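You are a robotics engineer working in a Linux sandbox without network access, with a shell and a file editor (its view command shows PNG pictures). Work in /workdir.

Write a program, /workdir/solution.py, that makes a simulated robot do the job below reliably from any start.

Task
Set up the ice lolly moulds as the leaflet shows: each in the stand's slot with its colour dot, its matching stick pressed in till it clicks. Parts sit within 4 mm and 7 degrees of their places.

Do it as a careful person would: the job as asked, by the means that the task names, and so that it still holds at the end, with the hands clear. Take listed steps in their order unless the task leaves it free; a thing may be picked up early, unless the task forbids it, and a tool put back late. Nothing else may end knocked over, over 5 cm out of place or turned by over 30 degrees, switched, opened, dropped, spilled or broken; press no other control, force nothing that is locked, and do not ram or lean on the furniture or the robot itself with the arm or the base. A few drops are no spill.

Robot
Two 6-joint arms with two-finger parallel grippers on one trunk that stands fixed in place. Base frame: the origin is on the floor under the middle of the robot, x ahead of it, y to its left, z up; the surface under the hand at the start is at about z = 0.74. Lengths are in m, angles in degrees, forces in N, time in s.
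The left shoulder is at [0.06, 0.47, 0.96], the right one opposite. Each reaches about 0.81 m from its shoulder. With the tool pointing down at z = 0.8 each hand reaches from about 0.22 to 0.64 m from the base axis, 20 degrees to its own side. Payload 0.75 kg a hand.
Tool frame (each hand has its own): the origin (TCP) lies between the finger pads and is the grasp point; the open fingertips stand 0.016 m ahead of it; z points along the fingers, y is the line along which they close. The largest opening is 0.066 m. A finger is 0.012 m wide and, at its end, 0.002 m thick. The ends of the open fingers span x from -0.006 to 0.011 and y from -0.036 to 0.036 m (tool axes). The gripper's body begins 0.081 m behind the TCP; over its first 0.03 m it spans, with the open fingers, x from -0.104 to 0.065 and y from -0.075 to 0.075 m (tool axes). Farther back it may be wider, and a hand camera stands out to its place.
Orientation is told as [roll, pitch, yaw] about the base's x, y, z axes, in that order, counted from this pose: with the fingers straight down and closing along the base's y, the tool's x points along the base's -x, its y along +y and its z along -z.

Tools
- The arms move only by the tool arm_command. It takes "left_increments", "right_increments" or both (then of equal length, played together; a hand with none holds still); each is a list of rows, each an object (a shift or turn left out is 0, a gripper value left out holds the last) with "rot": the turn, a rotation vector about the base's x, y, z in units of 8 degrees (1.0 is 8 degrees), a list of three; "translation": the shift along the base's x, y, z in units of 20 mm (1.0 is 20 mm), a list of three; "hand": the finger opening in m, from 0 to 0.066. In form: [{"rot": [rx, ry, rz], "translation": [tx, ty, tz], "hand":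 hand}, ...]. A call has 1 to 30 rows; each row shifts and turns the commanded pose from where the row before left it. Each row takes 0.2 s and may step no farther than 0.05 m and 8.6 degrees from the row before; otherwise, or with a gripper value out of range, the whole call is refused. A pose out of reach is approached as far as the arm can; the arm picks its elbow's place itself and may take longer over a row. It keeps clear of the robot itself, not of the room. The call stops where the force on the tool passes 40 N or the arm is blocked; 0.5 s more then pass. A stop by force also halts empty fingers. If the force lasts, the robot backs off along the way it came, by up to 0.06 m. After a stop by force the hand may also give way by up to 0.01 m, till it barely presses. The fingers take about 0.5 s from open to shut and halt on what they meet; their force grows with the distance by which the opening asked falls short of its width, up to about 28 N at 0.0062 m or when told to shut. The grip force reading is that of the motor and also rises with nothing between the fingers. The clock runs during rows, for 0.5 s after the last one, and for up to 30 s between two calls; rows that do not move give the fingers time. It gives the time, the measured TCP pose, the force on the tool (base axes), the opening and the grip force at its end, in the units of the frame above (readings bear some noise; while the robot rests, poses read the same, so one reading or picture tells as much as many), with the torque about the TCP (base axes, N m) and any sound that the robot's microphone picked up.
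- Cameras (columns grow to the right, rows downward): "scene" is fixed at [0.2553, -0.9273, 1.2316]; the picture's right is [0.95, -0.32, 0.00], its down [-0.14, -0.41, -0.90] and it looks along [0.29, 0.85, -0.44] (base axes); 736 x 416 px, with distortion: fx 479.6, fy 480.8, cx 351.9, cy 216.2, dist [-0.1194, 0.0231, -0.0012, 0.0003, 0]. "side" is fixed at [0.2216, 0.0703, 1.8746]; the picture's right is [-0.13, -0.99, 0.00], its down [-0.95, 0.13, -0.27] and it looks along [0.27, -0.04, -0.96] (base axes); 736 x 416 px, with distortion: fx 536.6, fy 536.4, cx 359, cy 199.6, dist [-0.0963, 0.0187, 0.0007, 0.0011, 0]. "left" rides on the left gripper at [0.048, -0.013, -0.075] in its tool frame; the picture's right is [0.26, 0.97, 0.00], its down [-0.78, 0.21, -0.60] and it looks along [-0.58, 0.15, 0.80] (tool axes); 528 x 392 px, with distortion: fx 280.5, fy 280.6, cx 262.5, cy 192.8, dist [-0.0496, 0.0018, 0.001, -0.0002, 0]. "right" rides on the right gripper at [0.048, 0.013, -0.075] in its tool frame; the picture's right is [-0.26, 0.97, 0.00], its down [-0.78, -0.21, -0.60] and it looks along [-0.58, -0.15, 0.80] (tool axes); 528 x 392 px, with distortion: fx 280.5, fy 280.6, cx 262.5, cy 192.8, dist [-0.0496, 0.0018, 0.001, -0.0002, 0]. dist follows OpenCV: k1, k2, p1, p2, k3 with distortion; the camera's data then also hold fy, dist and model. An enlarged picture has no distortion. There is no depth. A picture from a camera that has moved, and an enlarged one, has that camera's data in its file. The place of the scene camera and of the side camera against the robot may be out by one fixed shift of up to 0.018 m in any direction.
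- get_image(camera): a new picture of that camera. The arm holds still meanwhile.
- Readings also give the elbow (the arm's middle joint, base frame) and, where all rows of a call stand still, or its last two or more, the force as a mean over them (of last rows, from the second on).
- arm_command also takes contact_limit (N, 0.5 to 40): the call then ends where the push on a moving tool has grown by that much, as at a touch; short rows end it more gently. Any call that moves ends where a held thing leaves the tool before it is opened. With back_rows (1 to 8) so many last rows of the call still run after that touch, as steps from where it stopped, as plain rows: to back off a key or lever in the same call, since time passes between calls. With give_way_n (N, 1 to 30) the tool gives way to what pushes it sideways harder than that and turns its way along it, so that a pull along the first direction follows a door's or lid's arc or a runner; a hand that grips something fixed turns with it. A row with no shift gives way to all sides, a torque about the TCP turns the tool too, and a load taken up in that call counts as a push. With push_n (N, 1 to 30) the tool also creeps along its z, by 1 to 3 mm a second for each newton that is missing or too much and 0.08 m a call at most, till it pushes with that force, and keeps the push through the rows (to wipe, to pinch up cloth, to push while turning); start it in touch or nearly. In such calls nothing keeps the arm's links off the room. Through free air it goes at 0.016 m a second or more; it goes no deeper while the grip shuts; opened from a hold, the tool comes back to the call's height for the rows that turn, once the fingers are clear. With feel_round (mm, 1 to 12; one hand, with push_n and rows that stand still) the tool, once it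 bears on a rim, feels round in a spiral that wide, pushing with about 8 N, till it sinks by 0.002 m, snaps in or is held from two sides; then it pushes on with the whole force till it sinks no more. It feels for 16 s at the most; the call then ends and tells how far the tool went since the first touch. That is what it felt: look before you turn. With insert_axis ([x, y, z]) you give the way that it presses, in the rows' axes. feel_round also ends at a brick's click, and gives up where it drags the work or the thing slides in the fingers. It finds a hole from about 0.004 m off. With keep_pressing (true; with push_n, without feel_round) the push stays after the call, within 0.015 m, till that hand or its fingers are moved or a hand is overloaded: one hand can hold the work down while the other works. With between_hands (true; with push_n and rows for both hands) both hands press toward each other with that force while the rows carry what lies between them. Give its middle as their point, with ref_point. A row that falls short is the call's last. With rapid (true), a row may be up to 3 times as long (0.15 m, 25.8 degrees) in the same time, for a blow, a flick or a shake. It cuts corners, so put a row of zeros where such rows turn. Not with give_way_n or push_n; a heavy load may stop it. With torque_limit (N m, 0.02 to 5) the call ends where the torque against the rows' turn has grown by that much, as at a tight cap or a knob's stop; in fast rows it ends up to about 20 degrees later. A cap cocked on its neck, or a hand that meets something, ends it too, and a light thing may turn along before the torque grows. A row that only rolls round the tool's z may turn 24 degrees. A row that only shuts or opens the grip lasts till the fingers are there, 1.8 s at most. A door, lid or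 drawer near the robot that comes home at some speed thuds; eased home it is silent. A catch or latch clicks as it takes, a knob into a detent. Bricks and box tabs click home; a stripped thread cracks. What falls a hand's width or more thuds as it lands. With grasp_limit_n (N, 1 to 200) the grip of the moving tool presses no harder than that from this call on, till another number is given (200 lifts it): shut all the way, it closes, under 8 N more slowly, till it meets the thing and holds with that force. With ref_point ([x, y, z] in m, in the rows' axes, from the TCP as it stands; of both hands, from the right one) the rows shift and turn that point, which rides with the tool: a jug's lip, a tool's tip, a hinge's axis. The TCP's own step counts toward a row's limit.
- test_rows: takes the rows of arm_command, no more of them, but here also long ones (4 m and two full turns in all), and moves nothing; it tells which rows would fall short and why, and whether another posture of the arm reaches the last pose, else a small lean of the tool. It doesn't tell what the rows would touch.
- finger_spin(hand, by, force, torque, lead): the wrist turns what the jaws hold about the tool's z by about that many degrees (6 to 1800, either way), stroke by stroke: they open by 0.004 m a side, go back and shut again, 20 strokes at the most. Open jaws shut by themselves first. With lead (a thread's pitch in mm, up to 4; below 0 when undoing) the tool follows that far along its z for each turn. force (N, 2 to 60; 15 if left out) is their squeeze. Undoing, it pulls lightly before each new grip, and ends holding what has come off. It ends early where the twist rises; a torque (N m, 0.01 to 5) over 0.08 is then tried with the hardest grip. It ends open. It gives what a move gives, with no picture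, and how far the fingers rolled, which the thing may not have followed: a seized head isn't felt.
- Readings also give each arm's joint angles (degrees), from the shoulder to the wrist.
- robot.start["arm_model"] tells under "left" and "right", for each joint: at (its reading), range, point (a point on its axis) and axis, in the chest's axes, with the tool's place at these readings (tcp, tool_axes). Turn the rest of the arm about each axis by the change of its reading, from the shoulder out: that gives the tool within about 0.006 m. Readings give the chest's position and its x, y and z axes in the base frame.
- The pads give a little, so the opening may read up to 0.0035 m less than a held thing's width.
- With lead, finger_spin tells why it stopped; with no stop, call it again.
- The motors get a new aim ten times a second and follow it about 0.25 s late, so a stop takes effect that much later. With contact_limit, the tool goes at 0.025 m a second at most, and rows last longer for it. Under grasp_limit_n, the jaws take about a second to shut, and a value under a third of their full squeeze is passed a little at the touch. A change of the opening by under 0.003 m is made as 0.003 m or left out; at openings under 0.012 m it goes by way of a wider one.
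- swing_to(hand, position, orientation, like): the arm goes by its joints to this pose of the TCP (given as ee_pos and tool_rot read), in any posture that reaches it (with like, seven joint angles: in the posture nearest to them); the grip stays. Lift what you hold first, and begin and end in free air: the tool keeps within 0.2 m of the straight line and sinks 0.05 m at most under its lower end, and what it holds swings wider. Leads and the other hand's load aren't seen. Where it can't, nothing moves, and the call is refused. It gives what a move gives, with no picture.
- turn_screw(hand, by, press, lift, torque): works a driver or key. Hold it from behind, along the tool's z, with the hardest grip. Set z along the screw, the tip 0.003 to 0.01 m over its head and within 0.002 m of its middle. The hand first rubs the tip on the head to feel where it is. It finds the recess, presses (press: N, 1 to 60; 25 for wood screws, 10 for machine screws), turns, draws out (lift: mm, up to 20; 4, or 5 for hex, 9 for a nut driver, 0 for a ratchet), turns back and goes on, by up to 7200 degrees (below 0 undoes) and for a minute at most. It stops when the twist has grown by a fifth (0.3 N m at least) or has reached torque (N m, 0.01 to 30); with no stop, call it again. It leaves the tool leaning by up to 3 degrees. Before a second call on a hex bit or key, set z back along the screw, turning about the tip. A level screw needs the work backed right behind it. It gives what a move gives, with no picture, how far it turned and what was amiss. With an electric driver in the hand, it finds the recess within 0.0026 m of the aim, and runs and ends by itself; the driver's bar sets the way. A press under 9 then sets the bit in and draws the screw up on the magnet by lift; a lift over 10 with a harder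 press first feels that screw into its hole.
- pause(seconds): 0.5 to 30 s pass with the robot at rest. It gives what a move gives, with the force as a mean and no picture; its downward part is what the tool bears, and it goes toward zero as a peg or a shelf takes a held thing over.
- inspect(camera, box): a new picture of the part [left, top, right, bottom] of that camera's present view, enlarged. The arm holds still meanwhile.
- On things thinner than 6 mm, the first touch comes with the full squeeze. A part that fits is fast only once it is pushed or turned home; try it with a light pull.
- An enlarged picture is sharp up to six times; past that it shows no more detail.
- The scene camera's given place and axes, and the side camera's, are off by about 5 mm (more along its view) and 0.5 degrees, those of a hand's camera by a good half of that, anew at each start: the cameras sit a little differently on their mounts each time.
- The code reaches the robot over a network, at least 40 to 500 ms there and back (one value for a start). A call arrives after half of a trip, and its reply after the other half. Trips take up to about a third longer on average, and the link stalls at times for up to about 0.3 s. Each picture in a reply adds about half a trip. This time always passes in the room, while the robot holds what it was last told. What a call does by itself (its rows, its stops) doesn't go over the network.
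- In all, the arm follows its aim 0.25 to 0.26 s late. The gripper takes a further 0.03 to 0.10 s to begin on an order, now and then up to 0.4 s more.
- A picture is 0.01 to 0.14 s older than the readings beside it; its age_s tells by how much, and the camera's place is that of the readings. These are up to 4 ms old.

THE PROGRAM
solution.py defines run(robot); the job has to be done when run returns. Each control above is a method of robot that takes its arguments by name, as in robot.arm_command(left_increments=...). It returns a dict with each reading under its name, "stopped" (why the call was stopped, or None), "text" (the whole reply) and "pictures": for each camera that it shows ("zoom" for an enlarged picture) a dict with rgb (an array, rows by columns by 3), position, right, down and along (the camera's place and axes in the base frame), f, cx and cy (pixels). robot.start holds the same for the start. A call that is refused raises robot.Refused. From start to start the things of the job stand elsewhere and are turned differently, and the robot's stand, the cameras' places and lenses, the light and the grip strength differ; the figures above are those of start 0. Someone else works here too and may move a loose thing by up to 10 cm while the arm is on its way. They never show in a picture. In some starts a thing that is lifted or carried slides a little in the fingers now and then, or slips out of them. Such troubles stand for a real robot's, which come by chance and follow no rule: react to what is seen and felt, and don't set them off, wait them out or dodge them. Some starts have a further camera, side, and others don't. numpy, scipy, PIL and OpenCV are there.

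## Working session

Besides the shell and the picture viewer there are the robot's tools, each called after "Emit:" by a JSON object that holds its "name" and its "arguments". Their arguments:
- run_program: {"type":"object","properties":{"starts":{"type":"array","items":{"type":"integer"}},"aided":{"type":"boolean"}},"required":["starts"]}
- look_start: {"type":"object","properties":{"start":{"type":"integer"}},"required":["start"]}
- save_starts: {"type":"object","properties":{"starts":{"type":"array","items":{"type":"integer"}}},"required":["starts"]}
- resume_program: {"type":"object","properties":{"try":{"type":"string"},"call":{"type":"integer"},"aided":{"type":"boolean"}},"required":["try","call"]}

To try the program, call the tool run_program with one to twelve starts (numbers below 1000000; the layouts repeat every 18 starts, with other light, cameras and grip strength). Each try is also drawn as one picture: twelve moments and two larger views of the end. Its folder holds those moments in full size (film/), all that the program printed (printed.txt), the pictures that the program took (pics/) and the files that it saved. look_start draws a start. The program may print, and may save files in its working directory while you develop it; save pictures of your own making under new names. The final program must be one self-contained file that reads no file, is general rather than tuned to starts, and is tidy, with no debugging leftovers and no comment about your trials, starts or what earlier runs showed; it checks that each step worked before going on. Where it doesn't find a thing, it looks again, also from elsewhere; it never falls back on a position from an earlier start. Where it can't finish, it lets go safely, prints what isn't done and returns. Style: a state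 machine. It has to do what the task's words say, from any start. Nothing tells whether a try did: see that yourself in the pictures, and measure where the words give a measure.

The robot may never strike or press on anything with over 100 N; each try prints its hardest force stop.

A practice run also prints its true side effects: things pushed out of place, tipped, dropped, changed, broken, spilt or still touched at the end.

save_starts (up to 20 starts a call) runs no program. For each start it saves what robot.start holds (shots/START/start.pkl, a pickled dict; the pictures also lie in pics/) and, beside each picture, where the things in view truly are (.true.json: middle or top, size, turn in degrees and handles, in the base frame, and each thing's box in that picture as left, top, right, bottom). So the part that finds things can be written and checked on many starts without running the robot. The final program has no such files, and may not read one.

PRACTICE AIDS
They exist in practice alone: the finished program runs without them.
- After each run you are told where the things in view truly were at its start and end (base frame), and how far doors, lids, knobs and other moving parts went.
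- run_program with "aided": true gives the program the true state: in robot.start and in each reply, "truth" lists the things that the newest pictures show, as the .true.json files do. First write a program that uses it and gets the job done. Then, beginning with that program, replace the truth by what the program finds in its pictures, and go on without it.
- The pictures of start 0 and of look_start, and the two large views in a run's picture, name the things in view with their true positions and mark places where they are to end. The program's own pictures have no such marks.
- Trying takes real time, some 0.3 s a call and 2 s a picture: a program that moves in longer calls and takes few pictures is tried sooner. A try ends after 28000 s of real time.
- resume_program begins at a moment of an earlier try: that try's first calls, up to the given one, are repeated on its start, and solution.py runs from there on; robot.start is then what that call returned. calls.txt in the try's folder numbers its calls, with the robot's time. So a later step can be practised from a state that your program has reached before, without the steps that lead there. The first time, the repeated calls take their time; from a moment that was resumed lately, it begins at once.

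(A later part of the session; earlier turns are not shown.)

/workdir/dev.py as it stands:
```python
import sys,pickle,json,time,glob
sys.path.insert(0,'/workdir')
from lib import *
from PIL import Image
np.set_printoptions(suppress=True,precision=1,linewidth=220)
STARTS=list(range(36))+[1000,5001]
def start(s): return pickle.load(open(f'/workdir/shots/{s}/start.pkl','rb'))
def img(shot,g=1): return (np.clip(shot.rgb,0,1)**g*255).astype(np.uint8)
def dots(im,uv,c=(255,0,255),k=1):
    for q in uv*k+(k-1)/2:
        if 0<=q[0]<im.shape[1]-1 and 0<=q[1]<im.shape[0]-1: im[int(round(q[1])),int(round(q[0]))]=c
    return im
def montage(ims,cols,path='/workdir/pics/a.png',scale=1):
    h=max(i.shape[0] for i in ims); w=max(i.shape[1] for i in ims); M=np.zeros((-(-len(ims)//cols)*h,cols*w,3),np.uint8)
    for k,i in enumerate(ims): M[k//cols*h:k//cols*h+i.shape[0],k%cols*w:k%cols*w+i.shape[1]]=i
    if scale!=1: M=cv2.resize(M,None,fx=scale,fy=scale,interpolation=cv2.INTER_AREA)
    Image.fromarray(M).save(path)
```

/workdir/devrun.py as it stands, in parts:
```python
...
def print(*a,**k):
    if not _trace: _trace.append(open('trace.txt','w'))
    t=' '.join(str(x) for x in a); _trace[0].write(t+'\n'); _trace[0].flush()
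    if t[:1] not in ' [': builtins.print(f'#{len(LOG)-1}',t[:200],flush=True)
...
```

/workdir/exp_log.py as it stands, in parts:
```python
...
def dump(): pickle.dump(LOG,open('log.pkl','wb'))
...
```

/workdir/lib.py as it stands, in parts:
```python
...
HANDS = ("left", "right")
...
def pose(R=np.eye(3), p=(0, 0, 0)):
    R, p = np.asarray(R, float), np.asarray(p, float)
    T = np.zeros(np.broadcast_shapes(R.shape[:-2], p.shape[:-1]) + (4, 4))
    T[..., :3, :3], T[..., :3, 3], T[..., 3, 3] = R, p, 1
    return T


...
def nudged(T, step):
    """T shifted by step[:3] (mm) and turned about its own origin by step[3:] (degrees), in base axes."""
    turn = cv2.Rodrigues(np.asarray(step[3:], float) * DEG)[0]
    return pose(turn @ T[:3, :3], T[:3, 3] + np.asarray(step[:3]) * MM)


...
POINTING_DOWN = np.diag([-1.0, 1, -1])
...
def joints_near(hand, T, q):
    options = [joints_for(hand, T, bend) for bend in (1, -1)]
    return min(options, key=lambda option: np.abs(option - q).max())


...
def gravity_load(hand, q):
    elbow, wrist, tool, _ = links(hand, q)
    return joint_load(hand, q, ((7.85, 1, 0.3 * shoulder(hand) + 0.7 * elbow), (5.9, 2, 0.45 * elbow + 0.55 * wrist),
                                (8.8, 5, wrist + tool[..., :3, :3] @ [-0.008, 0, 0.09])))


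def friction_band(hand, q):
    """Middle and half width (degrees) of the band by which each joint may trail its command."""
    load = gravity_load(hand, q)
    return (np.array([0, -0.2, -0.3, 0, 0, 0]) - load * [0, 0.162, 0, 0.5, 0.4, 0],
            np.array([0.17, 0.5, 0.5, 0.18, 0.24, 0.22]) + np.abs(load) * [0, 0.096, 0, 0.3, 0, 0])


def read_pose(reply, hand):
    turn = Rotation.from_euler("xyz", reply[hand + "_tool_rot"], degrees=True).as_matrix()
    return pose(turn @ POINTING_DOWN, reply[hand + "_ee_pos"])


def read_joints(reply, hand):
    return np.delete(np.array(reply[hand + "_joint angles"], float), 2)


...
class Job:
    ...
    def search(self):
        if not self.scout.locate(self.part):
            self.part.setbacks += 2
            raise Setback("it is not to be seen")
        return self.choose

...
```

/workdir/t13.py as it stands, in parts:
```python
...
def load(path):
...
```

```bash
cd /workdir && for r in 029_start40 029_start41; do grep -B14 -A4 "not go down" runs/$r/trace.txt | cut -c1-170; echo; done; grep -B12 -A5 "insert: something" runs/029_start12/trace.txt | cut -c1-170
```

```text
     seen_in_hand #92 ok s0.99 n222 L194 fits1 [-0.3  1.1 -3.1 -1.6  0.8  1. ] 
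[92 330s] aim left o29.4 l41 F[11.7, 2.5, -5.3] [557, 418, 822] 88 168 true [549, 415, 822] 87 -12
     stand_seen #95 ok s0.00 n108 L0 fits1 [ 0.2 -0.   0.1 -0.  -0.  -0. ] 
     seen_in_hand #95 ok s0.94 n195 L191 fits1 [-0.2  0.   0.2  0.1 -0.1  0.1] 
[96 346s] insert left o29.4 l41 F[-7.1, 8.4, -0.2] [505, 83, 835] 0 90 true [497, 81, 835] 0 -90
     seen_in_hand #97 ok s0.93 n198 L194 fits1 [-0.1 -0.1  0.   0.1 -0.  -0.1] 
        98 glide true rel [ 1. -1. 53.] tilt 0/0 est rel [ 0.  -0.6 52.9] F[0.7, -2.3, -4.0]
        99 glide true rel [ 1.  0. 59.] tilt 0/0 est rel [-0.  -0.2 59.2] F[-1.4, 0.7, -4.4]
        100 glide true rel [ 0.  0. 49.] tilt 0/0 est rel [-1.2  0.5 49.3] F[0.5, -0.4, 3.0]
        101 glide true rel [ 2.  0. 43.] tilt 0/0 est rel [ 0.6  0.3 43.3] F[-5.8, 6.7, 1.7]
        102 glide true rel [ 3.  0. 34.] tilt 0/0 est rel [ 1.9 -0.  33.6] F[0.0, 0.6, 7.1]
[102 356s] lower left o29.4 l41 F[0.0, 0.6, 7.1] [506, 82, 818] 1 90 true [498, 80, 818] 0 -90
        103 glide true rel [ 4. -1. 34.] tilt 2/0 est rel [ 7.7 -1.  15.4] F[0.8, 0.2, 12.9]
        missed 103 lower [ 6.7 -0.8 14.4 -0.4 -1.5 -0.1]
green mould, lower: it does not go down
[103 363s] recover left o27.7 l41 F[0.8, 0.2, 12.9] [512, 81, 799] 2 90 true [499, 79, 818] 2 -90
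[106 371s] carry left o27.7 l41 F[-0.2, -0.4, -3.8] [510, 81, 859] 2 90 true [498, 79, 879] 2 -90
     seen_in_hand #107 ok s0.41 n102 L196 fits23 [ -8.8  -0.6 -17.9  -0.    4.    0.5] 
[107 373s] set_down left o27.7 l45 F[-0.2, -0.4, -3.8] [505, 81, 878] 2 89 true [498, 79, 879] 2 -90

[166 521s] aim left o44.6 l9 F[-0.7, 0.4, -3.3] [590, 184, 856] 1 25 true [581, 187, 855] 1 25
     stand_seen #168 ok s0.00 n104 L0 fits1 [-0.2 -0.1  0.7  0.   0.1  0.1] 
     seen_in_hand #168 ok s1.00 n373 L358 fits1 [ 0.1  0.  -0.1  0.1  0.1  0.1] 
[169 537s] insert left o44.6 l10 F[1.5, -2.0, 2.7] [451, 20, 837] 1 -83 true [443, 23, 837] 1 -83
     seen_in_hand #170 ok s0.99 n379 L358 fits1 [ 0.1  0.  -0.  -0.1  0.1 -0.1] 
        171 glide true rel [-0.1 -0.2 54. ] tilt 0/0 est rel [-0.   0.7 53.3] F[2.4, -3.1, -1.7]
        172 glide true rel [-1.1 -3.2 64. ] tilt 0/0 est rel [-1.  -2.3 63.4] F[-0.9, 0.2, -3.6]
        missed 172 ease_to [-1.  -2.3  4.4 -0.1 -0.  -0. ]
        173 glide true rel [-1.1 -1.2 50. ] tilt 1/0 est rel [-1.  -0.3 49.7] F[1.6, -2.2, 3.8]
        174 glide true rel [-1.1  0.8 40. ] tilt 1/0 est rel [-1.2  0.9 39.3] F[-9.3, 10.2, 0.6]
        175 glide true rel [ 0.9 -2.2 35. ] tilt 1/0 est rel [ 1.2 -1.6 34. ] F[4.2, -6.1, 1.6]
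[175 552s] lower left o44.6 l10 F[4.2, -6.1, 1.6] [454, 20, 819] 0 -83 true [446, 22, 819] 1 -82
        176 glide true rel [ 1.9 -5.2 34. ] tilt 4/0 est rel [ 2.9 -8.3 20.1] F[2.3, -3.1, 12.7]
        missed 176 lower [ 2.4 -7.4 19.2 -1.6 -1.  -0.2]
red mould, lower: it does not go down
[176 557s] recover left o43.9 l10 F[2.3, -3.1, 12.7] [455, 13, 805] 2 -83 true [447, 19, 818] 4 -82
[179 567s] carry left o43.6 l10 F[-6.6, 6.5, -2.5] [461, 8, 872] 2 -83 true [453, 14, 887] 3 -82
     seen_in_hand #180 ok s0.13 n115 L343 fits23 [  0.8  -0.2 -15.2   0.3   5.5  -0.5] 
[180 569s] set_down left o43.6 l15 F[-6.6, 6.5, -2.5] [460, 11, 887] 3 -82 true [453, 14, 887] 3 -82

     seen_in_hand #321 ok s0.99 n370 L329 fits1 [-0.1 -0.1  0.1 -0.1  0.  -0.3] 
[322 867s] insert right o44.8 l20 F[-12.8, -7.3, -0.9] [559, -109, 837] 0 -90 true [551, -117, 835] 0 89
     seen_in_hand #323 ok s0.98 n371 L327 fits1 [ 0.1  0.2 -0.2 -0.3 -0.  -0.1] 
        324 glide true rel [-1. -1. 53.] tilt 0/0 est rel [ 0.8 -1.1 54.3] F[-3.3, -2.0, -4.0]
        325 glide true rel [-3. -1. 54.] tilt 1/0 est rel [-1.3 -1.4 55.1] F[0.3, 0.4, -4.2]
        326 glide true rel [-1.  1. 53.] tilt 0/0 est rel [ 0.5  0.4 54. ] F[11.4, 7.6, -1.2]
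        327 glide true rel [-4. -2. 37.] tilt 1/0 est rel [-2.5 -2.2 38.5] F[-11.4, -8.6, 0.8]
        missed 327 ease_to [-2.1 -1.9 -4.5 -0.5  0.7 -0. ]
        328 glide true rel [ 1.  1. 62.] tilt 1/0 est rel [ 2.9  1.5 63. ] F[2.6, 0.2, -3.4]
        329 glide true rel [ 2.  3. 58.] tilt 1/0 est rel [ 3.9  2.3 59.5] F[1.0, 0.2, -0.5]
        missed 329 ease_to [ 3.3  2.   9.5  0.5 -1.   0. ]
        330 glide true rel [ 4.  3. 83.] tilt 1/0 est rel [ 6.1  3.  84.6] F[-9.9, -5.8, -2.7]
orange mould, insert: something is in the way
[330 882s] recover right o44.8 l20 F[-9.9, -5.8, -2.7] [565, -107, 869] 1 -90 true [557, -115, 867] 1 89
[331 884s] carry right o44.8 l20 F[-4.2, -3.1, -2.3] [565, -107, 869] 1 -90 true [557, -115, 867] 1 89
     seen_in_hand #332 ok s1.00 n367 L328 fits1 [ 0.  -0.  -0.   0.1  0.1 -0. ] 
[332 885s] aim right o44.8 l20 F[-4.2, -3.1, -2.3] [565, -106, 869] 1 -90 true [557, -115, 867] 1 89
     stand_seen #334 ok s0.00 n65 L0 fits1 [-0.2 -0.1 -0.2 -0.   0.   0. ] 
```

```bash
cd /workdir && grep -B16 -m1 "put_back" runs/029_start38/trace.txt | cut -c1-200; tail -8 runs/029_start38/trace.txt | cut -c1-200; grep -h missed runs/029_*/trace.txt | awk '{print $3}' | sort | uniq -c; grep -c missed runs/029_*/trace.txt
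```

```text
[397 1008s] verify
     stand_seen #399 ok s0.00 n133 L0 fits1 [-0.   0.1  0.1  0.1  0.  -0. ] 
     seen_in_slot #399 ok s0.96 n134 L205 fits1 [-0.1  0.   0.9 -0.4  0.   0.7] 
[399 1010s] choose after yellow stick [498, 25, 817] 0 -89 true [495, 24, 817] 0 -90
[399 1012s] approach purple stick right blade c3.8 g0.0 w11 l115 wl6 gap9 [543, -388, 760] 109 -4 true [537, -389, 760] 109 171
     recognised #402 ok s0.99 n225 L303 fits2 [-0.   0.1  1.4  3.  -0.7  1.2] [-0.75]
[403 1020s] grasp purple stick right blade c3.8 g0.0 w11 l100 wl10 gap9 [543, -388, 761] 109 5 true [537, -389, 760] 109 171
     still_there #404 ok s0.95 n178 L203 fits1 [-0.3 -0.1  0.4  0.2 -0.4  0.3] 
[410 1031s] carry right o10.1 l100 F[1.8, -0.1, -5.3] [541, -389, 822] 110 5 true [536, -390, 821] 109 170
     seen_in_hand #411 ok s0.96 n247 L206 fits1 [-0.6  0.7 -0.1  1.4  0.7  0.3] 
[411 1032s] hand_over right o10.1 l99 F[1.8, -0.1, -5.3] [542, -389, 822] 109 1 true [536, -390, 821] 109 170
     seen_in_hand #413 ok s0.95 n298 L200 fits1 [ 0.  -0.3  0.5  1.9  0.1  0.3] 
     seen_in_hand #415 ok s0.96 n142 L219 fits1 [ 2.6 -0.8 -0.6  1.2  0.2  0.5] 
     seen_in_hand #417 ok s0.97 n165 L192 fits1 [ 0.1 -0.   0.2  0.3 -0.  -0.1] 
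[424 1063s] carry left o20.9 l30 F[-1.2, 2.8, 2.4] [307, 1, 873] 40 94 true [303, 2, 873] 39 -86
     seen_in_hand #425 ok s0.94 n135 L130 fits1 [ 0.3 -0.1  0.   2.2  0.6  1.2] 
[425 1064s] put_back left o20.9 l30 F[-1.2, 2.8, 2.4] [307, 0, 874] 40 94 true [303, 2, 873] 39 -86
[511 1206s] recover right o8.8 l16 F[2.2, 3.1, -0.3] [500, -29, 874] 2 91 true [494, -29, 872] 1 -89
purple stick, recover: out of reach
[513 1209s] recover right o8.8 l16 F[5.7, 6.1, 1.7] [500, -29, 874] 2 91 true [494, -29, 873] 1 -89
purple stick, recover: out of reach
[515 1211s] finish right o8.8 l16 F[5.0, 5.6, 0.5] [500, -29, 874] 2 91 true [494, -29, 872] 1 -89
[520 1222s] report
Not done: purple stick, orange stick
END 1222s gm 1/0 rm 1/0 bm 1/0 ym 0/0 pm 0/0 om 1/0 gs 1/0 rs 1/0 bs 1/0 ys 0/0 ps 401/109 os 229/109
     37 ease_to
      4 grasp
      1 hand_over
      4 insert
      2 lower
      1 recover
      6 release
runs/029_start12/trace.txt:14
runs/029_start17/trace.txt:2
runs/029_start36/trace.txt:13
runs/029_start37/trace.txt:3
runs/029_start38/trace.txt:1
runs/029_start39/trace.txt:6
runs/029_start40/trace.txt:5
runs/029_start41/trace.txt:11
```

```bash
cd /workdir && cat > t47.py <<'E'
# joint lag (command - read) against direction and load, per run
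from off import *
def data(d):
    LOG=pickle.load(open(d+'log.pkl','rb'))[0]; out={h:[] for h in HANDS}; cmd={}; lastq={}
    for i,(n,k,r) in enumerate(LOG):
        if n=='swing_to':
            h=k['hand']; cmd[h]=pose(Rotation.from_euler('xyz',k['orientation'],degrees=True).as_matrix()@POINTING_DOWN,k['position']); lastq[h]=joints_near(h,read_pose(r,h),read_joints(r,h))
        elif n=='arm_command':
            h='left' if 'left_increments' in k else 'right'
            if r['stopped'] or h not in cmd: cmd.pop(h,None); continue
            q=joints_near(h,read_pose(r,h),read_joints(r,h)); path=[cmd[h]]
            for row in k[h+'_increments']:
                if 'rot' in row: path.append(nudged(path[-1],np.r_[np.array(row['translation'])*20,np.array(row['rot'])*8]))
            cmd[h]=path[-1]; qc=np.array([joints_near(h,T,q) for T in path])
            if len(path)>1 and np.isfinite(qc).all() and np.isfinite(q).all() and abs(r[h+'_contact_force'][2])<7 and len(k[h+'_increments'])<30:
                moved=q-lastq[h]; dirn=np.sign(qc[-1]-qc[-2]); ok=(np.abs(moved)>0.25)&(np.sign(moved)==dirn)
                out[h].append(np.r_[qc[-1]-q,np.where(ok,dirn,np.nan),gravity_load(h,q),q,np.abs(moved),i])
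            lastq[h]=q
    return {h:np.array(v) for h,v in out.items()}
if __name__=='__main__':
  D={}
  for d in sorted(sum((glob.glob(f'runs/{p}*/') for p in sys.argv[1:]),[])):
    D[d]=x=data(d)
    for h in HANDS:
        a=x[h]; s=''
        for j in range(6):
            g=np.isfinite(a[:,6+j]); m,hf=friction_band(h,a[g,18:24]); y=a[g,j]-m[:,j]; A=np.c_[np.ones(g.sum()),hf[:,j]*a[g,6+j]]
            c=np.linalg.lstsq(A,y,rcond=None)[0]; s+=f' | {c[0]:5.2f} x{c[1]:4.2f} s{np.std(y-A@c):4.2f}'
        print(d[5:-1],h[0],s)
  pickle.dump(D,open('lags.pkl','wb'))
E
python t47.py 029 028_start11 028_start16
```

```text
028_start11 l  | -0.06 x0.99 s0.12 | -0.04 x0.93 s0.23 | -0.08 x0.77 s0.36 |  0.05 x0.50 s0.25 |  0.06 x1.05 s0.27 | -0.13 x0.70 s0.31
028_start11 r  |  0.13 x0.92 s0.14 |  0.10 x1.01 s0.21 | -0.19 x0.91 s0.33 |  0.03 x0.40 s0.21 | -0.02 x0.85 s0.23 |  0.24 x0.51 s0.30
028_start16 l  |  0.20 x0.49 s0.22 | -0.17 x0.90 s0.37 |  0.05 x0.71 s0.64 | -0.15 x0.48 s0.50 | -0.08 x1.12 s0.56 |  0.44 x0.87 s0.56
028_start16 r  |  0.03 x0.89 s0.15 | -0.09 x0.84 s0.24 |  0.09 x0.81 s0.47 |  0.01 x0.48 s0.24 | -0.02 x1.02 s0.34 | -0.06 x0.62 s0.31
029_start12 l  |  0.05 x0.79 s0.22 |  0.09 x0.99 s0.31 | -0.49 x0.72 s0.62 |  0.19 x0.03 s0.50 |  0.34 x0.93 s0.43 | -0.25 x0.36 s0.53
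029_start12 r  |  0.03 x0.84 s0.16 |  0.14 x0.93 s0.34 | -0.29 x0.63 s0.68 |  0.02 x0.50 s0.29 |  0.10 x0.75 s0.40 |  0.06 x0.40 s0.36
029_start17 l  | -0.00 x0.89 s0.15 | -0.07 x1.00 s0.31 |  0.16 x0.81 s0.62 |  0.10 x0.73 s0.26 | -0.12 x0.75 s0.42 | -0.02 x0.69 s0.34
029_start17 r  |  0.15 x0.64 s0.18 |  0.05 x0.97 s0.23 |  0.02 x0.81 s0.37 |  0.04 x0.64 s0.21 | -0.10 x0.53 s0.22 |  0.03 x0.57 s0.35
029_start36 l  | -0.14 x1.26 s0.31 | -0.65 x0.91 s0.83 |  0.53 x0.21 s1.21 | -0.11 x0.51 s0.40 | -0.05 x1.16 s0.88 | -0.14 x0.90 s0.54
029_start36 r  | -0.05 x0.79 s0.20 | -0.11 x0.93 s0.30 |  0.04 x0.64 s0.54 | -0.04 x0.57 s0.21 |  0.08 x0.83 s0.38 | -0.05 x0.91 s0.32
029_start37 l  | -0.04 x1.07 s0.11 | -0.10 x0.95 s0.21 |  0.01 x0.71 s0.34 |  0.03 x0.46 s0.19 |  0.03 x0.98 s0.27 | -0.11 x0.88 s0.24
029_start37 r  | -0.10 x0.71 s0.13 |  0.17 x1.02 s0.24 | -0.26 x0.96 s0.42 | -0.04 x0.51 s0.20 | -0.02 x0.87 s0.33 | -0.05 x0.32 s0.26
029_start38 l  | -0.13 x0.82 s0.12 | -0.00 x0.92 s0.28 | -0.28 x0.83 s0.44 | -0.05 x0.29 s0.29 |  0.15 x1.01 s0.33 | -0.05 x0.72 s0.33
029_start38 r  | -0.05 x0.91 s0.12 |  0.03 x0.94 s0.21 | -0.15 x0.88 s0.38 |  0.02 x0.52 s0.19 |  0.08 x0.65 s0.29 | -0.09 x0.62 s0.20
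029_start39 l  | -0.17 x0.85 s0.19 | -0.15 x0.88 s0.31 |  0.46 x0.66 s0.63 | -0.00 x0.37 s0.24 | -0.25 x0.83 s0.39 | -0.22 x0.41 s0.33
029_start39 r  | -0.01 x0.86 s0.18 | -0.08 x0.86 s0.27 |  0.16 x0.89 s0.35 | -0.01 x0.56 s0.21 | -0.09 x0.89 s0.26 |  0.07 x0.63 s0.31
029_start40 l  |  0.12 x0.72 s0.13 | -0.01 x0.95 s0.20 |  0.02 x0.91 s0.39 | -0.05 x0.37 s0.24 | -0.03 x0.55 s0.29 |  0.11 x0.76 s0.32
029_start40 r  |  0.06 x0.88 s0.14 | -0.01 x0.91 s0.25 | -0.01 x0.74 s0.47 |  0.00 x0.54 s0.25 |  0.03 x0.72 s0.30 |  0.00 x0.62 s0.31
029_start41 l  |  0.23 x0.33 s0.28 |  0.03 x0.95 s0.40 |  0.54 x0.67 s0.90 | -0.16 x0.46 s0.45 | -0.67 x0.85 s0.77 |  0.06 x0.72 s0.58
029_start41 r  | -0.09 x0.84 s0.23 | -0.12 x0.90 s0.40 |  0.11 x0.99 s0.66 | -0.02 x0.47 s0.26 | -0.08 x0.88 s0.46 | -0.09 x0.68 s0.35
```

```bash
cd /workdir && grep -B9 -A8 "hand_over: the fing" runs/029_start36/trace.txt | cut -c1-200; echo; grep -h "seen_in_hand" runs/029_start{36,41}/trace.txt | python -c "
import sys,re,numpy as np
for l in sys.stdin:
    m=re.search(r'\[(.*?)\]',l)
    if m:
        v=np.array(m[1].split(),float)
        if np.linalg.norm(v[:3])>4.5 or np.linalg.norm(v[3:])>6: print(l.rstrip()[:110])
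    else: print(l.rstrip())
"; grep -A12 "^.485" runs/029_start40/trace.txt | cut -c1-200 | head -30
```

```text
[651 1435s] hand_over left o10.0 l97 F[0.2, -0.1, -4.3] [369, 1, 823] 107 -100 true [370, 0, 821] 109 89
     seen_in_hand #653 ok s0.84 n239 L205 fits1 [ 0.8 -0.2  0.7  0.7  0.9 -0.1] 
     seen_in_hand #655 ok s0.89 n90 L214 fits1 [-2.1 -0.7  4.9 -0.7 10.2  2.3] 
     seen_in_hand #657 ok s0.90 n133 L199 fits1 [-1.7  0.1 -0.6 -1.  -2.1 -1.8] 
        missed 660 ease_to [-2.   1.8  7.1  0.6 -0.2  0.2]
        missed 661 ease_to [-2.7  2.   7.6  0.7 -0.3  0.2]
        missed 664 ease_to [-1.5  0.2  5.5  0.1  0.1  0. ]
        missed 665 ease_to [ 1.2 -2.  -4.9 -0.6  0.4 -0.4]
        missed 667 ease_to [-0.8  0.1  5.   0.3 -0.   0. ]
purple stick, hand_over: the fingers have not got it
[668 1465s] recover left o10.0 l88 F[-4.9, 4.6, 3.1] [312, -3, 868] 33 -118 true [328, 10, 854] 45 69
        missed 672 recover [ 1.1 -2.9 -6.4 -0.8  0.  -0.3]
[672 1471s] carry left o10.0 l88 F[7.3, 6.8, -7.4] [326, 7, 853] 34 -116 true [316, 1, 856] 46 69
     seen_in_hand #673 ok s0.76 n259 L232 fits23 [ -1.3   0.8  -2.2   0.8 -15.8  -0.3] 
[673 1474s] hand_over left o10.0 l104 F[7.3, 6.8, -7.4] [314, 0, 857] 46 70 true [316, 1, 857] 46 69
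     seen_in_hand #676 ok s0.95 n320 L228 fits1 [ 0.   0.  -0.1 -0.2  0.   0. ] 
     seen_in_hand #678 ok s0.98 n139 L216 fits1 [ 0.4 -1.2  0.7 -0.6 -0.6  2.7] 
     seen_in_hand #680 ok s0.99 n169 L209 fits1 [-1.5  0.4 -0.4  1.2  0.  -2.9] 

     seen_in_hand #75 ok s1.00 n355 L343 fits1 [ -9.8   0.9   8.1  -0.6 -19.1   2.9]
     seen_in_hand #655 ok s0.89 n90 L214 fits1 [-2.1 -0.7  4.9 -0.7 10.2  2.3]
     seen_in_hand #673 ok s0.76 n259 L232 fits23 [ -1.3   0.8  -2.2   0.8 -15.8  -0.3]
     seen_in_hand #691 ok s0.97 n132 L138 fits1 [ 1.6 -0.4  4.2 -0.2  0.9  0.5]
     seen_in_hand #106 ok s0.78 n48 L70 fits23 [-1.   0.1 -1.3  9.  -1.3 -5.7]
     seen_in_hand #166 ok s0.97 n377 L359 fits1 [-0.4  0.4 -5.5 -0.3 -0.7  0. ]
     seen_in_hand #180 ok s0.13 n115 L343 fits23 [  0.8  -0.2 -15.2   0.3   5.5  -0.5]
     seen_in_hand #483 ok s0.65 n86 L113 fits23 [-0.   0.7  0.1 13.7 -0.3 -4. ]
     seen_in_hand #601 ok s0.95 n136 L150 fits1 [ 2.3 -0.3  4.   0.7  3.4 -0.2]
[485 1198s] recover
[486 1199s] choose after blue stick None true [619, -394, 768] 109 -166
[486 1199s] search
     study blue stick [ 628. -393.  769.] True [626, -392, 774] 97 102 true [619, -394, 768] 109 -166 # 522
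[522 1257s] choose after blue stick [626, -392, 774] 97 102 true [619, -394, 768] 109 -166
[522 1260s] approach blue stick right flange c44.5 g9.0 w56 l109 wl59 gap-4 [626, -392, 774] 97 102 true [619, -394, 768] 109 -166
     recognised #525 ok s0.65 n19 L37 fits2 [ 2.7  6.5  0.2  4.1 -2.3  0.9] [10.16]
[526 1274s] grasp blue stick right handle c38.6 g4.6 w20 l110 wl49 gap-4 [629, -386, 774] 94 104 true [619, -394, 768] 109 -166
     still_there #527 ok s0.21 n11 L31 fits1 [0. 0. 0. 0. 0. 0.] 
blue stick, grasp: the fingers have not got it
[532 1280s] recover
[536 1286s] choose after blue stick [629, -386, 774] 94 104 true [611, -392, 768] 109 -176
[536 1289s] approach blue stick right handle c44.6 g4.6 w20 l110 wl49 gap-4 [629, -386, 774] 94 104 true [611, -392, 768] 109 -176
```

```bash
cd /workdir; wc -l parts/*.py; cat ed.py; cat build.py
```

```text
    18 parts/00_head.py
    82 parts/10_geometry.py
    90 parts/20_arm_model.py
    63 parts/30_shapes.py
   418 parts/40_vision.py
   224 parts/50_arm.py
   199 parts/60_world.py
   265 parts/65_finding.py
   319 parts/70_planner.py
   116 parts/75_travel.py
   221 parts/80_scout.py
   397 parts/90_job.py
  2412 total
import glob
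def sub(part,old,new,n=1):
    path=glob.glob(f'/workdir/parts/{part}*')[0]
    s=open(path).read(); assert s.count(old)>=1,(path,old[:60]); assert n!=1 or s.count(old)==1,(path,'many',old[:60]); open(path,'w').write(s.replace(old,new))
import glob,sys
src=''.join(open(f).read() for f in sorted(glob.glob('/workdir/parts/*.py')))
open('/workdir/lib.py','w').write(src)
if len(sys.argv)>1:
    open('/workdir/solution.py','w').write(src+''.join('\n\n'+open(f).read() for f in sys.argv[1:] if f!='final'))
```

```bash
cd /workdir; cat parts/70_planner.py
```

```text
# ---------------------------------------------------------------- grasps and plans

STANDOFF = 0.05
MOVE_COST = 8.0
HOPELESS = 6 * MOVE_COST
PLAY = 0.014
SEAT_PLAY = 0.008
# Manners of picking: where the fingers come from (None: along themselves), their play, how far they stop short, cost.
MANNERS = ((None, PLAY, 0, 0), (UP, PLAY, 0, 1), (None, 0.008, 0, 2), (None, PLAY, 0.009, 4))
# Height above its place at which a part is just clear of what it goes into.
ENTRY = {"mould": 0.052, "stick": 0.060}
# Name, height along the part, how far the pinch may lie off that height, width, thickness (mm) and cost.
FEATURES = {"mould": (("top", 23, 7, 46, 30.5, 0), ("middle", 0, 12, 44, 28, 0.5)),
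            "stick": (("handle", 27, 8, 22, 10, 0), ("blade", -29, 11, 10.5, 3, 0), ("flange", 7, 0, 51.6, 35.6, 2))}


@dataclass
class Grasp:
    """Where the tool is in the part's frame and what it pinches; one grasp or a stack of them."""
    T: np.ndarray
    feature: np.ndarray
    width: np.ndarray
    cost: np.ndarray

    def __getitem__(self, which):
        return Grasp(self.T[which], self.feature[which], self.width[which], self.cost[which])

    def opening(self, play=PLAY):
        return np.minimum(self.width + play, WIDE_OPEN)

    def fits(self, kind, gap):
        return clearance(placed(self.T, hand_balls("left", self.opening(0.008))), part_boxes(kind, np.eye(4)), -1) > gap


def grasp_grid(kind, slides, azimuths, skews, leans):
    """Pinches of each feature, slid along it, turned about it, skewed against it and leaning from its axis."""
    feature, slide, azimuth, skew, lean, roll = np.meshgrid(range(len(FEATURES[kind])), slides, azimuths, skews, leans,
                                                            (0, 180), indexing="ij")
    name, height, slack, long, short, cost = (np.array(column)[feature] for column in zip(*FEATURES[kind]))
    R = about(2, azimuth) @ about(0, skew) @ aim(0, lean, roll)
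    across = np.abs(R[..., 1])
    width = ((short * across[..., 0]) ** 1.25 + (long * across[..., 1]) ** 1.25) ** 0.8 + 12 * across[..., 2]
    cost = cost + np.abs(slide) + np.abs(wrapped(4 * azimuth)) / 50 + np.abs(skew) / 5
    grasps = Grasp(pose(R, ((height + slide * slack) * MM)[..., None] * UP - R @ PINCH), name, width * MM, cost)
    return grasps[(width < 57) & ((slack > 0) | (slide == 0))]


def grasp_of(arm):
    """The grasp in which the arm holds its part, as a stack of one."""
    T = inverse(arm.in_hand)
    pinched = apply(T, PINCH[None])[0, 2] / MM
    feature = min(FEATURES[arm.held.kind], key=lambda feature: abs(pinched - feature[1]) - feature[2])[0]
    return Grasp(T[None], np.array([feature]), np.array([arm.opening + 0.001]), np.zeros(1))


@dataclass
class Reach:
    """A tool pose at which an arm takes a part, and the direction from which it comes there."""
    cost: float
    arm: Arm
    grasp: Grasp
    T: np.ndarray
    away: np.ndarray
    opening: float

    def off(self, distance=STANDOFF):
        return shifted(self.T, distance * self.away)


@dataclass
class Outlook:
    """Costs still to come for a part: per hand and square grasp while it is held, and per stop on the table."""
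    holding: dict
    stops: np.ndarray
    lying: np.ndarray


def backed(T, distance=STANDOFF):
    return shifted(T, -distance * T[..., :3, 2])


def lean_of(T):
    return np.arccos(np.clip(-T[..., 2, 2], -1, 1)) / DEG


def strain(q):
    """Cost of a posture: it grows near the ends of the joints' travel and is infinite beyond them."""
    low, high = np.array([-100, -60, 26, -155, 8, -171]), np.array([130, 69, 150, 155, 121, 171])
    room = np.minimum(q - low, high - q) / [20, 12, 14, 40, 16, 18]
    cost = 3 * np.square(np.maximum(1 - room, 0)).sum(-1) + 0.4 * np.square(q[..., 5] / 180)
    return np.where((room > 0).all(-1), cost, np.inf)


def crowding(gap, least=0.001):
    return np.where(gap > least, 6 * np.square(np.maximum(1 - gap / 0.010, 0)), np.inf)


def hold_costs(arm, tools, openings, boxes, floor=TABLE, least=0.001, away=None, lift=0.03, slide=None):
    """Cost of having the open fingers at each tool pose and of coming and going there."""
    shape, tools = tools.shape[:-2], tools.reshape(-1, 4, 4)
    openings = np.broadcast_to(openings, shape).ravel()
    away = -tools[:, :3, 2] if away is None else np.broadcast_to(away, (len(tools), 3))
    costs = np.where(lean_of(tools) < 76, np.square(lean_of(tools) / 60), np.inf)
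    for shift in (0 * away, STANDOFF * away, 0 * away + lift * UP):
        able = np.isfinite(costs)
        costs[able] += strain(arm.joints(shifted(tools[able], shift[able]))) / 2
    if slide is not None:
        able = np.isfinite(costs)
        costs[able] += np.minimum(strain(arm.joints(shifted(tools[able], slide + lift * UP))), MOVE_COST)
    gaps = np.full(len(costs), np.inf)
    for distance in (0, 0.02, STANDOFF):
        able = np.isfinite(costs) & (gaps > least)
        there = placed(shifted(tools[able], distance * away[able]), hand_balls(arm.hand, openings[able]))
        gaps[able] = np.minimum(gaps[able], clearance(there, boxes, floor - 0.004, 0.01))
    costs += crowding(gaps, least)
    tight = np.isfinite(costs) & (gaps < 0.005)
    way = shifted(tools[tight], np.arange(0.012, STANDOFF, 0.004)[:, None, None] * away[tight])
    tips = clearance(placed(way, hand_balls(arm.hand, openings[tight])[:, :6]), boxes, 0, 0.005).min(0)
    costs[tight] += crowding(2 * tips, -0.002)
    return costs.reshape(shape)


def tools_for(poses, grasps):
    """Tool poses [pose, half turn of the part, grasp]."""
    return poses[:, None, None] @ HALF_TURN[:, None] @ grasps.T


def length_of(way):
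    return np.linalg.norm(np.diff(way, axis=0, prepend=0), axis=1).sum()


# Ways to take a part away, as marks: shift (mm), turn about the vertical and outward lean (degrees).
STRAIGHT_UP = [np.array([(x, y, 60, 0, 0)]) for x, y, _ in [np.zeros(3), *circle(12, 8)]]
WAYS_OUT = sorted(STRAIGHT_UP + [np.array([(0, 0, 5, 0, 0), (x, y, rise, turn, lean), (x, y, 55, turn, lean)])
                                 for radius in (12, 25, 40, 55, 75) for x, y, _ in circle(radius, 12)
                                 for rise, lean in ((5, 0), (10, 0), (16, 12), (24, 24))
                                 for turn in (0, 30, -30, 60, -60)], key=length_of)


def best_of(costs):
    return np.unravel_index(np.argmin(costs), costs.shape)


class Planner:
    """Chooses grasps, and the stops on the table or in the air that lead from them to a part's place."""

    def __init__(self, world, arms):
        self.world, self.arms = world, arms
        self.square, self.skewed, self.nearest = {}, {}, {}
        for kind in SOLIDS:
            square = grasp_grid(kind, [0], (0, 90), [0], range(0, 171, 10))
            square = square[square.fits(kind, 0.0025)]
            skewed = grasp_grid(kind, (0, -1, 1), np.arange(0, 180, 7.5), range(-30, 31, 10), range(0, 171, 5))
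            turns = (HALF_TURN[:, None] @ square.T)[..., :3, :3].reshape(2, -1, 9).astype(np.float32)
            likeness = (turns @ skewed.T[:, :3, :3].reshape(-1, 9).T.astype(np.float32)).max(0)
            self.nearest[kind] = np.where(square.feature[:, None] == skewed.feature, likeness, -9).argmax(0)
            self.square[kind], self.skewed[kind] = square, skewed
        sticks = self.square["stick"]
        self.takes = sticks[(sticks.feature == "handle") & (lean_of(sticks.T) < 46)]
        turns = about(2, np.arange(0, 360, 30))[:, None, None] @ about(1, np.arange(15, 180, 25))[:, None] @ about(
            2, np.arange(0, 180, 30))
        places = np.array(list(itertools.product((0.31, 0.37), (-0.08, 0, 0.08), (0.87, 0.93))))
        self.meetings = pose(turns.reshape(-1, 1, 3, 3), places).reshape(-1, 4, 4)
        self.taking = {hand: self.air_costs(arm, self.takes) for hand, arm in arms.items()}
        self.passing = {hand: np.array([self.pass_costs(arm, sticks[[k]]).min((0, 1, 2))
                                        for k in np.flatnonzero(sticks.feature == "blade")])
                        for hand, arm in arms.items()}

    def air_costs(self, arm, grasps):
        """Costs [meeting, half turn, grasp] of holding a stick at the meeting poses."""
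        tools = tools_for(self.meetings, grasps)
        costs = np.where(lean_of(tools) < 100, 10 * (tools[..., 2, 3] - 0.83), np.inf)
        for way in (tools, backed(tools, 0.08)):
            able = np.isfinite(costs)
            costs[able] += strain(arm.joints(way[able])) / 2
            able = np.isfinite(costs)
            body = placed(way[able], SHUT_HANDS[arm.hand][~IN_FINGER])
            costs[able] += crowding(clearance(body, [BENCH], TABLE + 0.02) / 2)
        return costs

    def pass_costs(self, giver, grasp):
        """Costs [meeting, giver's half turn, taker's half turn, take] of handing a stick to the other arm."""
        taker = OTHER[giver.hand]
        giving = placed(HALF_TURN[:, None] @ grasp.T, hand_balls(giver.hand, grasp.opening()))
        near = crowding(gap_between(giving, placed(self.takes.T, hand_balls(taker, self.takes.opening()))) / 2.5)
        return self.air_costs(giver, grasp)[..., None] + self.taking[taker][:, None] + near[[[0, 1], [1, 0]]]

    def lay_costs(self, arm, part, poses, grasps, play=PLAY, lift=0.03):
        """Costs [pose, half turn, grasp] of taking or leaving the part at these poses."""
        return hold_costs(arm, tools_for(poses, grasps), grasps.opening(play), self.world.boxes(part),
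                          lift=lift) + grasps.cost / 2

    def seat_costs(self, arm, part, grasps):
        """Costs [half turn, grasp] of putting the part in its place."""
        costs = self.lay_costs(arm, part, self.world.goal(part)[None], grasps, SEAT_PLAY, ENTRY[part.kind])[0]
        if part.kind == "stick":
            leans = lean_of(grasps.T)
            costs += np.where((grasps.feature == "handle") & (leans < 59), np.square(leans / 25), np.inf)
        return costs

    def onward_costs(self, giver, part):
        """For each take, the cost of seating a stick that the other arm has taken from this one."""
        return self.seat_costs(self.arms[OTHER[giver.hand]], part, self.takes).min(0)

    def finish_costs(self, arm, part):
        """For each square grasp, the cost of finishing the part without setting it down."""
        grasps = self.square[part.kind]
        costs = self.seat_costs(arm, part, grasps).min(0)
        if part.kind == "stick":
            costs[grasps.feature == "blade"] = (self.passing[arm.hand] + self.onward_costs(arm, part)).min(1)
        return costs

    def stops(self, part):
        """Poses at which the part could be set down on the free table in front."""
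        places = np.array(list(itertools.product((0.27, 0.32, 0.37), np.linspace(-0.28, 0.28, 9), [0])))
        turns = [about(2, np.arange(0, 360, 30)) @ RESTS[part.kind]["flat"]]
        if part.kind == "mould":
            turns.append(about(2, np.arange(0, 180, 15)))
        poses = resting(part.kind, np.vstack(turns)[:, None], places).reshape(-1, 4, 4)
        return poses[clearance(placed(poses, part_balls(part.kind)), self.world.boxes(part), 0) > 0.02]

    def outlook(self, part, due=True):
        """What lies ahead for a part; one that is not due yet has to be set down first."""
        stops = self.stops(part)
        finish = {hand: self.finish_costs(arm, part) for hand, arm in self.arms.items()}
        there = {hand: self.lay_costs(arm, part, stops, self.square[part.kind]).min(1)
                 for hand, arm in self.arms.items()}
        holding = finish
        for _ in range(4):
            lying = MOVE_COST + np.minimum(*[(there[hand] + holding[hand]).min(1) for hand in HANDS])
            laying = {hand: (there[hand] + lying[:, None]).min(0, initial=np.inf) for hand in HANDS}
            holding = {hand: np.minimum(finish[hand], laying[hand]) for hand in HANDS}
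        return Outlook(holding if due else laying, stops, lying)

    def pick(self, part, outlook, boxes, hands=HANDS):
        """The best way to pick the part up, or None. Grasps are looked at in the order of their promise."""
        grasps, floor, best = self.skewed[part.kind], min(lowest(part.kind, part.T), TABLE + 0.008), None
        slide = self.world.escape(part)
        for arm in map(self.arms.get, hands):
            promise = grasps.cost + np.minimum(outlook.holding[arm.hand], HOPELESS)[self.nearest[part.kind]]
            for batch in np.array_split(np.argsort(promise), len(promise) // 1500):
                some = grasps[batch]
                for away, play, short, surcharge in MANNERS:
                    if best and promise[batch[0]] + surcharge >= best.cost or short and part.kind == "stick":
                        break
                    tools = backed(tools_for(part.T[None], some)[0], short)
                    costs = hold_costs(arm, tools, some.opening(play), boxes, floor, -0.006, away, slide=slide)
                    able = np.isfinite(costs).any(0)
                    costs[:, able] += np.where(some[able].fits(part.kind, 0.0005), 0, np.inf)
                    costs += promise[batch] + surcharge
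                    for tried in part.tried:
                        costs += 6 * (np.linalg.norm((tools - tried)[..., :3, 2:] / [0.3, 0.015], axis=(-2, -1)) < 1)
                    turn, k = best_of(costs)
                    if costs[turn, k] < (best.cost if best else np.inf):
                        T = tools[turn, k]
                        best = Reach(costs[turn, k], arm, some[k], T, -T[:3, 2] if away is None else away,
                                     some[k].opening(play))
        return best

    def widest(self, arm, part, T, grasp):
        """The widest useful opening with which the fingers have room at the tool pose T."""
        openings = grasp.opening(np.array([0.03, 0.022, PLAY, SEAT_PLAY]))
        gaps = clearance(placed(T, hand_balls(arm.hand, openings)), self.world.boxes(part), 0, 0.003)
        return openings[gaps.argmax()]

    def hemmed_in(self):
        """Loose sticks that will be much harder to get at once the stand is filled."""
        world, found = self.world, []
        for part in world.loose():
            if part.kind == "stick" and clearance(placed(part.T, part_balls("stick")), [world.stand_box()], 0, 1) < 0.13:
                filled = [piece for other in world.parts.values() if other is not part
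                          for piece in part_boxes(other.kind, world.goal(other))]
                outlook = self.outlook(part)
                now, later = (self.pick(part, outlook, world.boxes(part) + more) for more in ([], filled))
                if now and (not later or later.cost > now.cost + MOVE_COST):
                    found.append(part)
        return found

    def meeting(self, giver):
        """The best free handover of the stick in the giver's hand: cost, giver's pose, take in the stick's frame."""
        part, grasp, taker = giver.held, grasp_of(giver), self.arms[OTHER[giver.hand]]
        costs, boxes = self.pass_costs(giver, grasp) + self.onward_costs(giver, part), self.world.boxes(part)
        for index in np.argsort(costs, None)[:min(300, np.isfinite(costs).sum())]:
            meeting, given, taken, take = np.unravel_index(index, costs.shape)
            stick, take = self.meetings[meeting] @ HALF_TURN[given], HALF_TURN[given ^ taken] @ self.takes.T[take]
            giving, taking = (arm_balls(arm, arm.joints(backed(stick @ T, np.array([[0], [0.04], [0.08]]))), 0.03)
                              for arm, T in ((giver, grasp.T[0]), (taker, take)))
            if np.min([clearance(giving, boxes), clearance(taking, boxes), gap_between(giving, taking[2])]) > 0.015:
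                return costs.flat[index], stick @ grasp.T[0], take
        return np.inf, None, None

    def way_out(self, arm):
        """Tool poses that bring the part just gripped clear of its surroundings, out from under them if need be."""
        T, boxes = arm.T, self.world.boxes(arm.held)
        ways = STRAIGHT_UP if (T @ arm.in_hand)[2, 2] > 0.9 else WAYS_OUT

        def tools_at(marks):
            outward = about(2, heading(T[:3, 3] - shoulder(arm.hand)))
            R = outward @ about(1, -marks[:, 4]) @ outward.T @ about(2, marks[:, 3]) @ T[:3, :3]
            return pose(R, T[:3, 3] + marks[:, :3] * MM)

        def trouble(way):
            marks = np.vstack([np.zeros(5), way])
            along = np.r_[0, np.cumsum(np.linalg.norm(np.diff(marks, axis=0), axis=1))]
            gone = np.linspace(0, along[-1], int(along[-1] / 4))
            q = arm.joints(tools_at(np.stack([np.interp(gone, along, column) for column in marks.T], -1)))
            if not np.isfinite(strain(q[-1])) or np.isnan(q).any():
                return np.inf
            gaps = clearance(arm_balls(arm, q), boxes, 0, 0.008) / MM
            rubbing = np.maximum(np.minimum(gaps[0] + 0.4 * gone, 8) - gaps, 0)
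            return 4 * rubbing.max() ** 2 + 30 * (rubbing.mean() + rubbing[-1])

        best = np.inf, ways[0]
        for way in ways:
            if length_of(way) < best[0]:
                best = min(best, (length_of(way) + trouble(way), way), key=lambda option: option[0])
        return tools_at(best[1])
```

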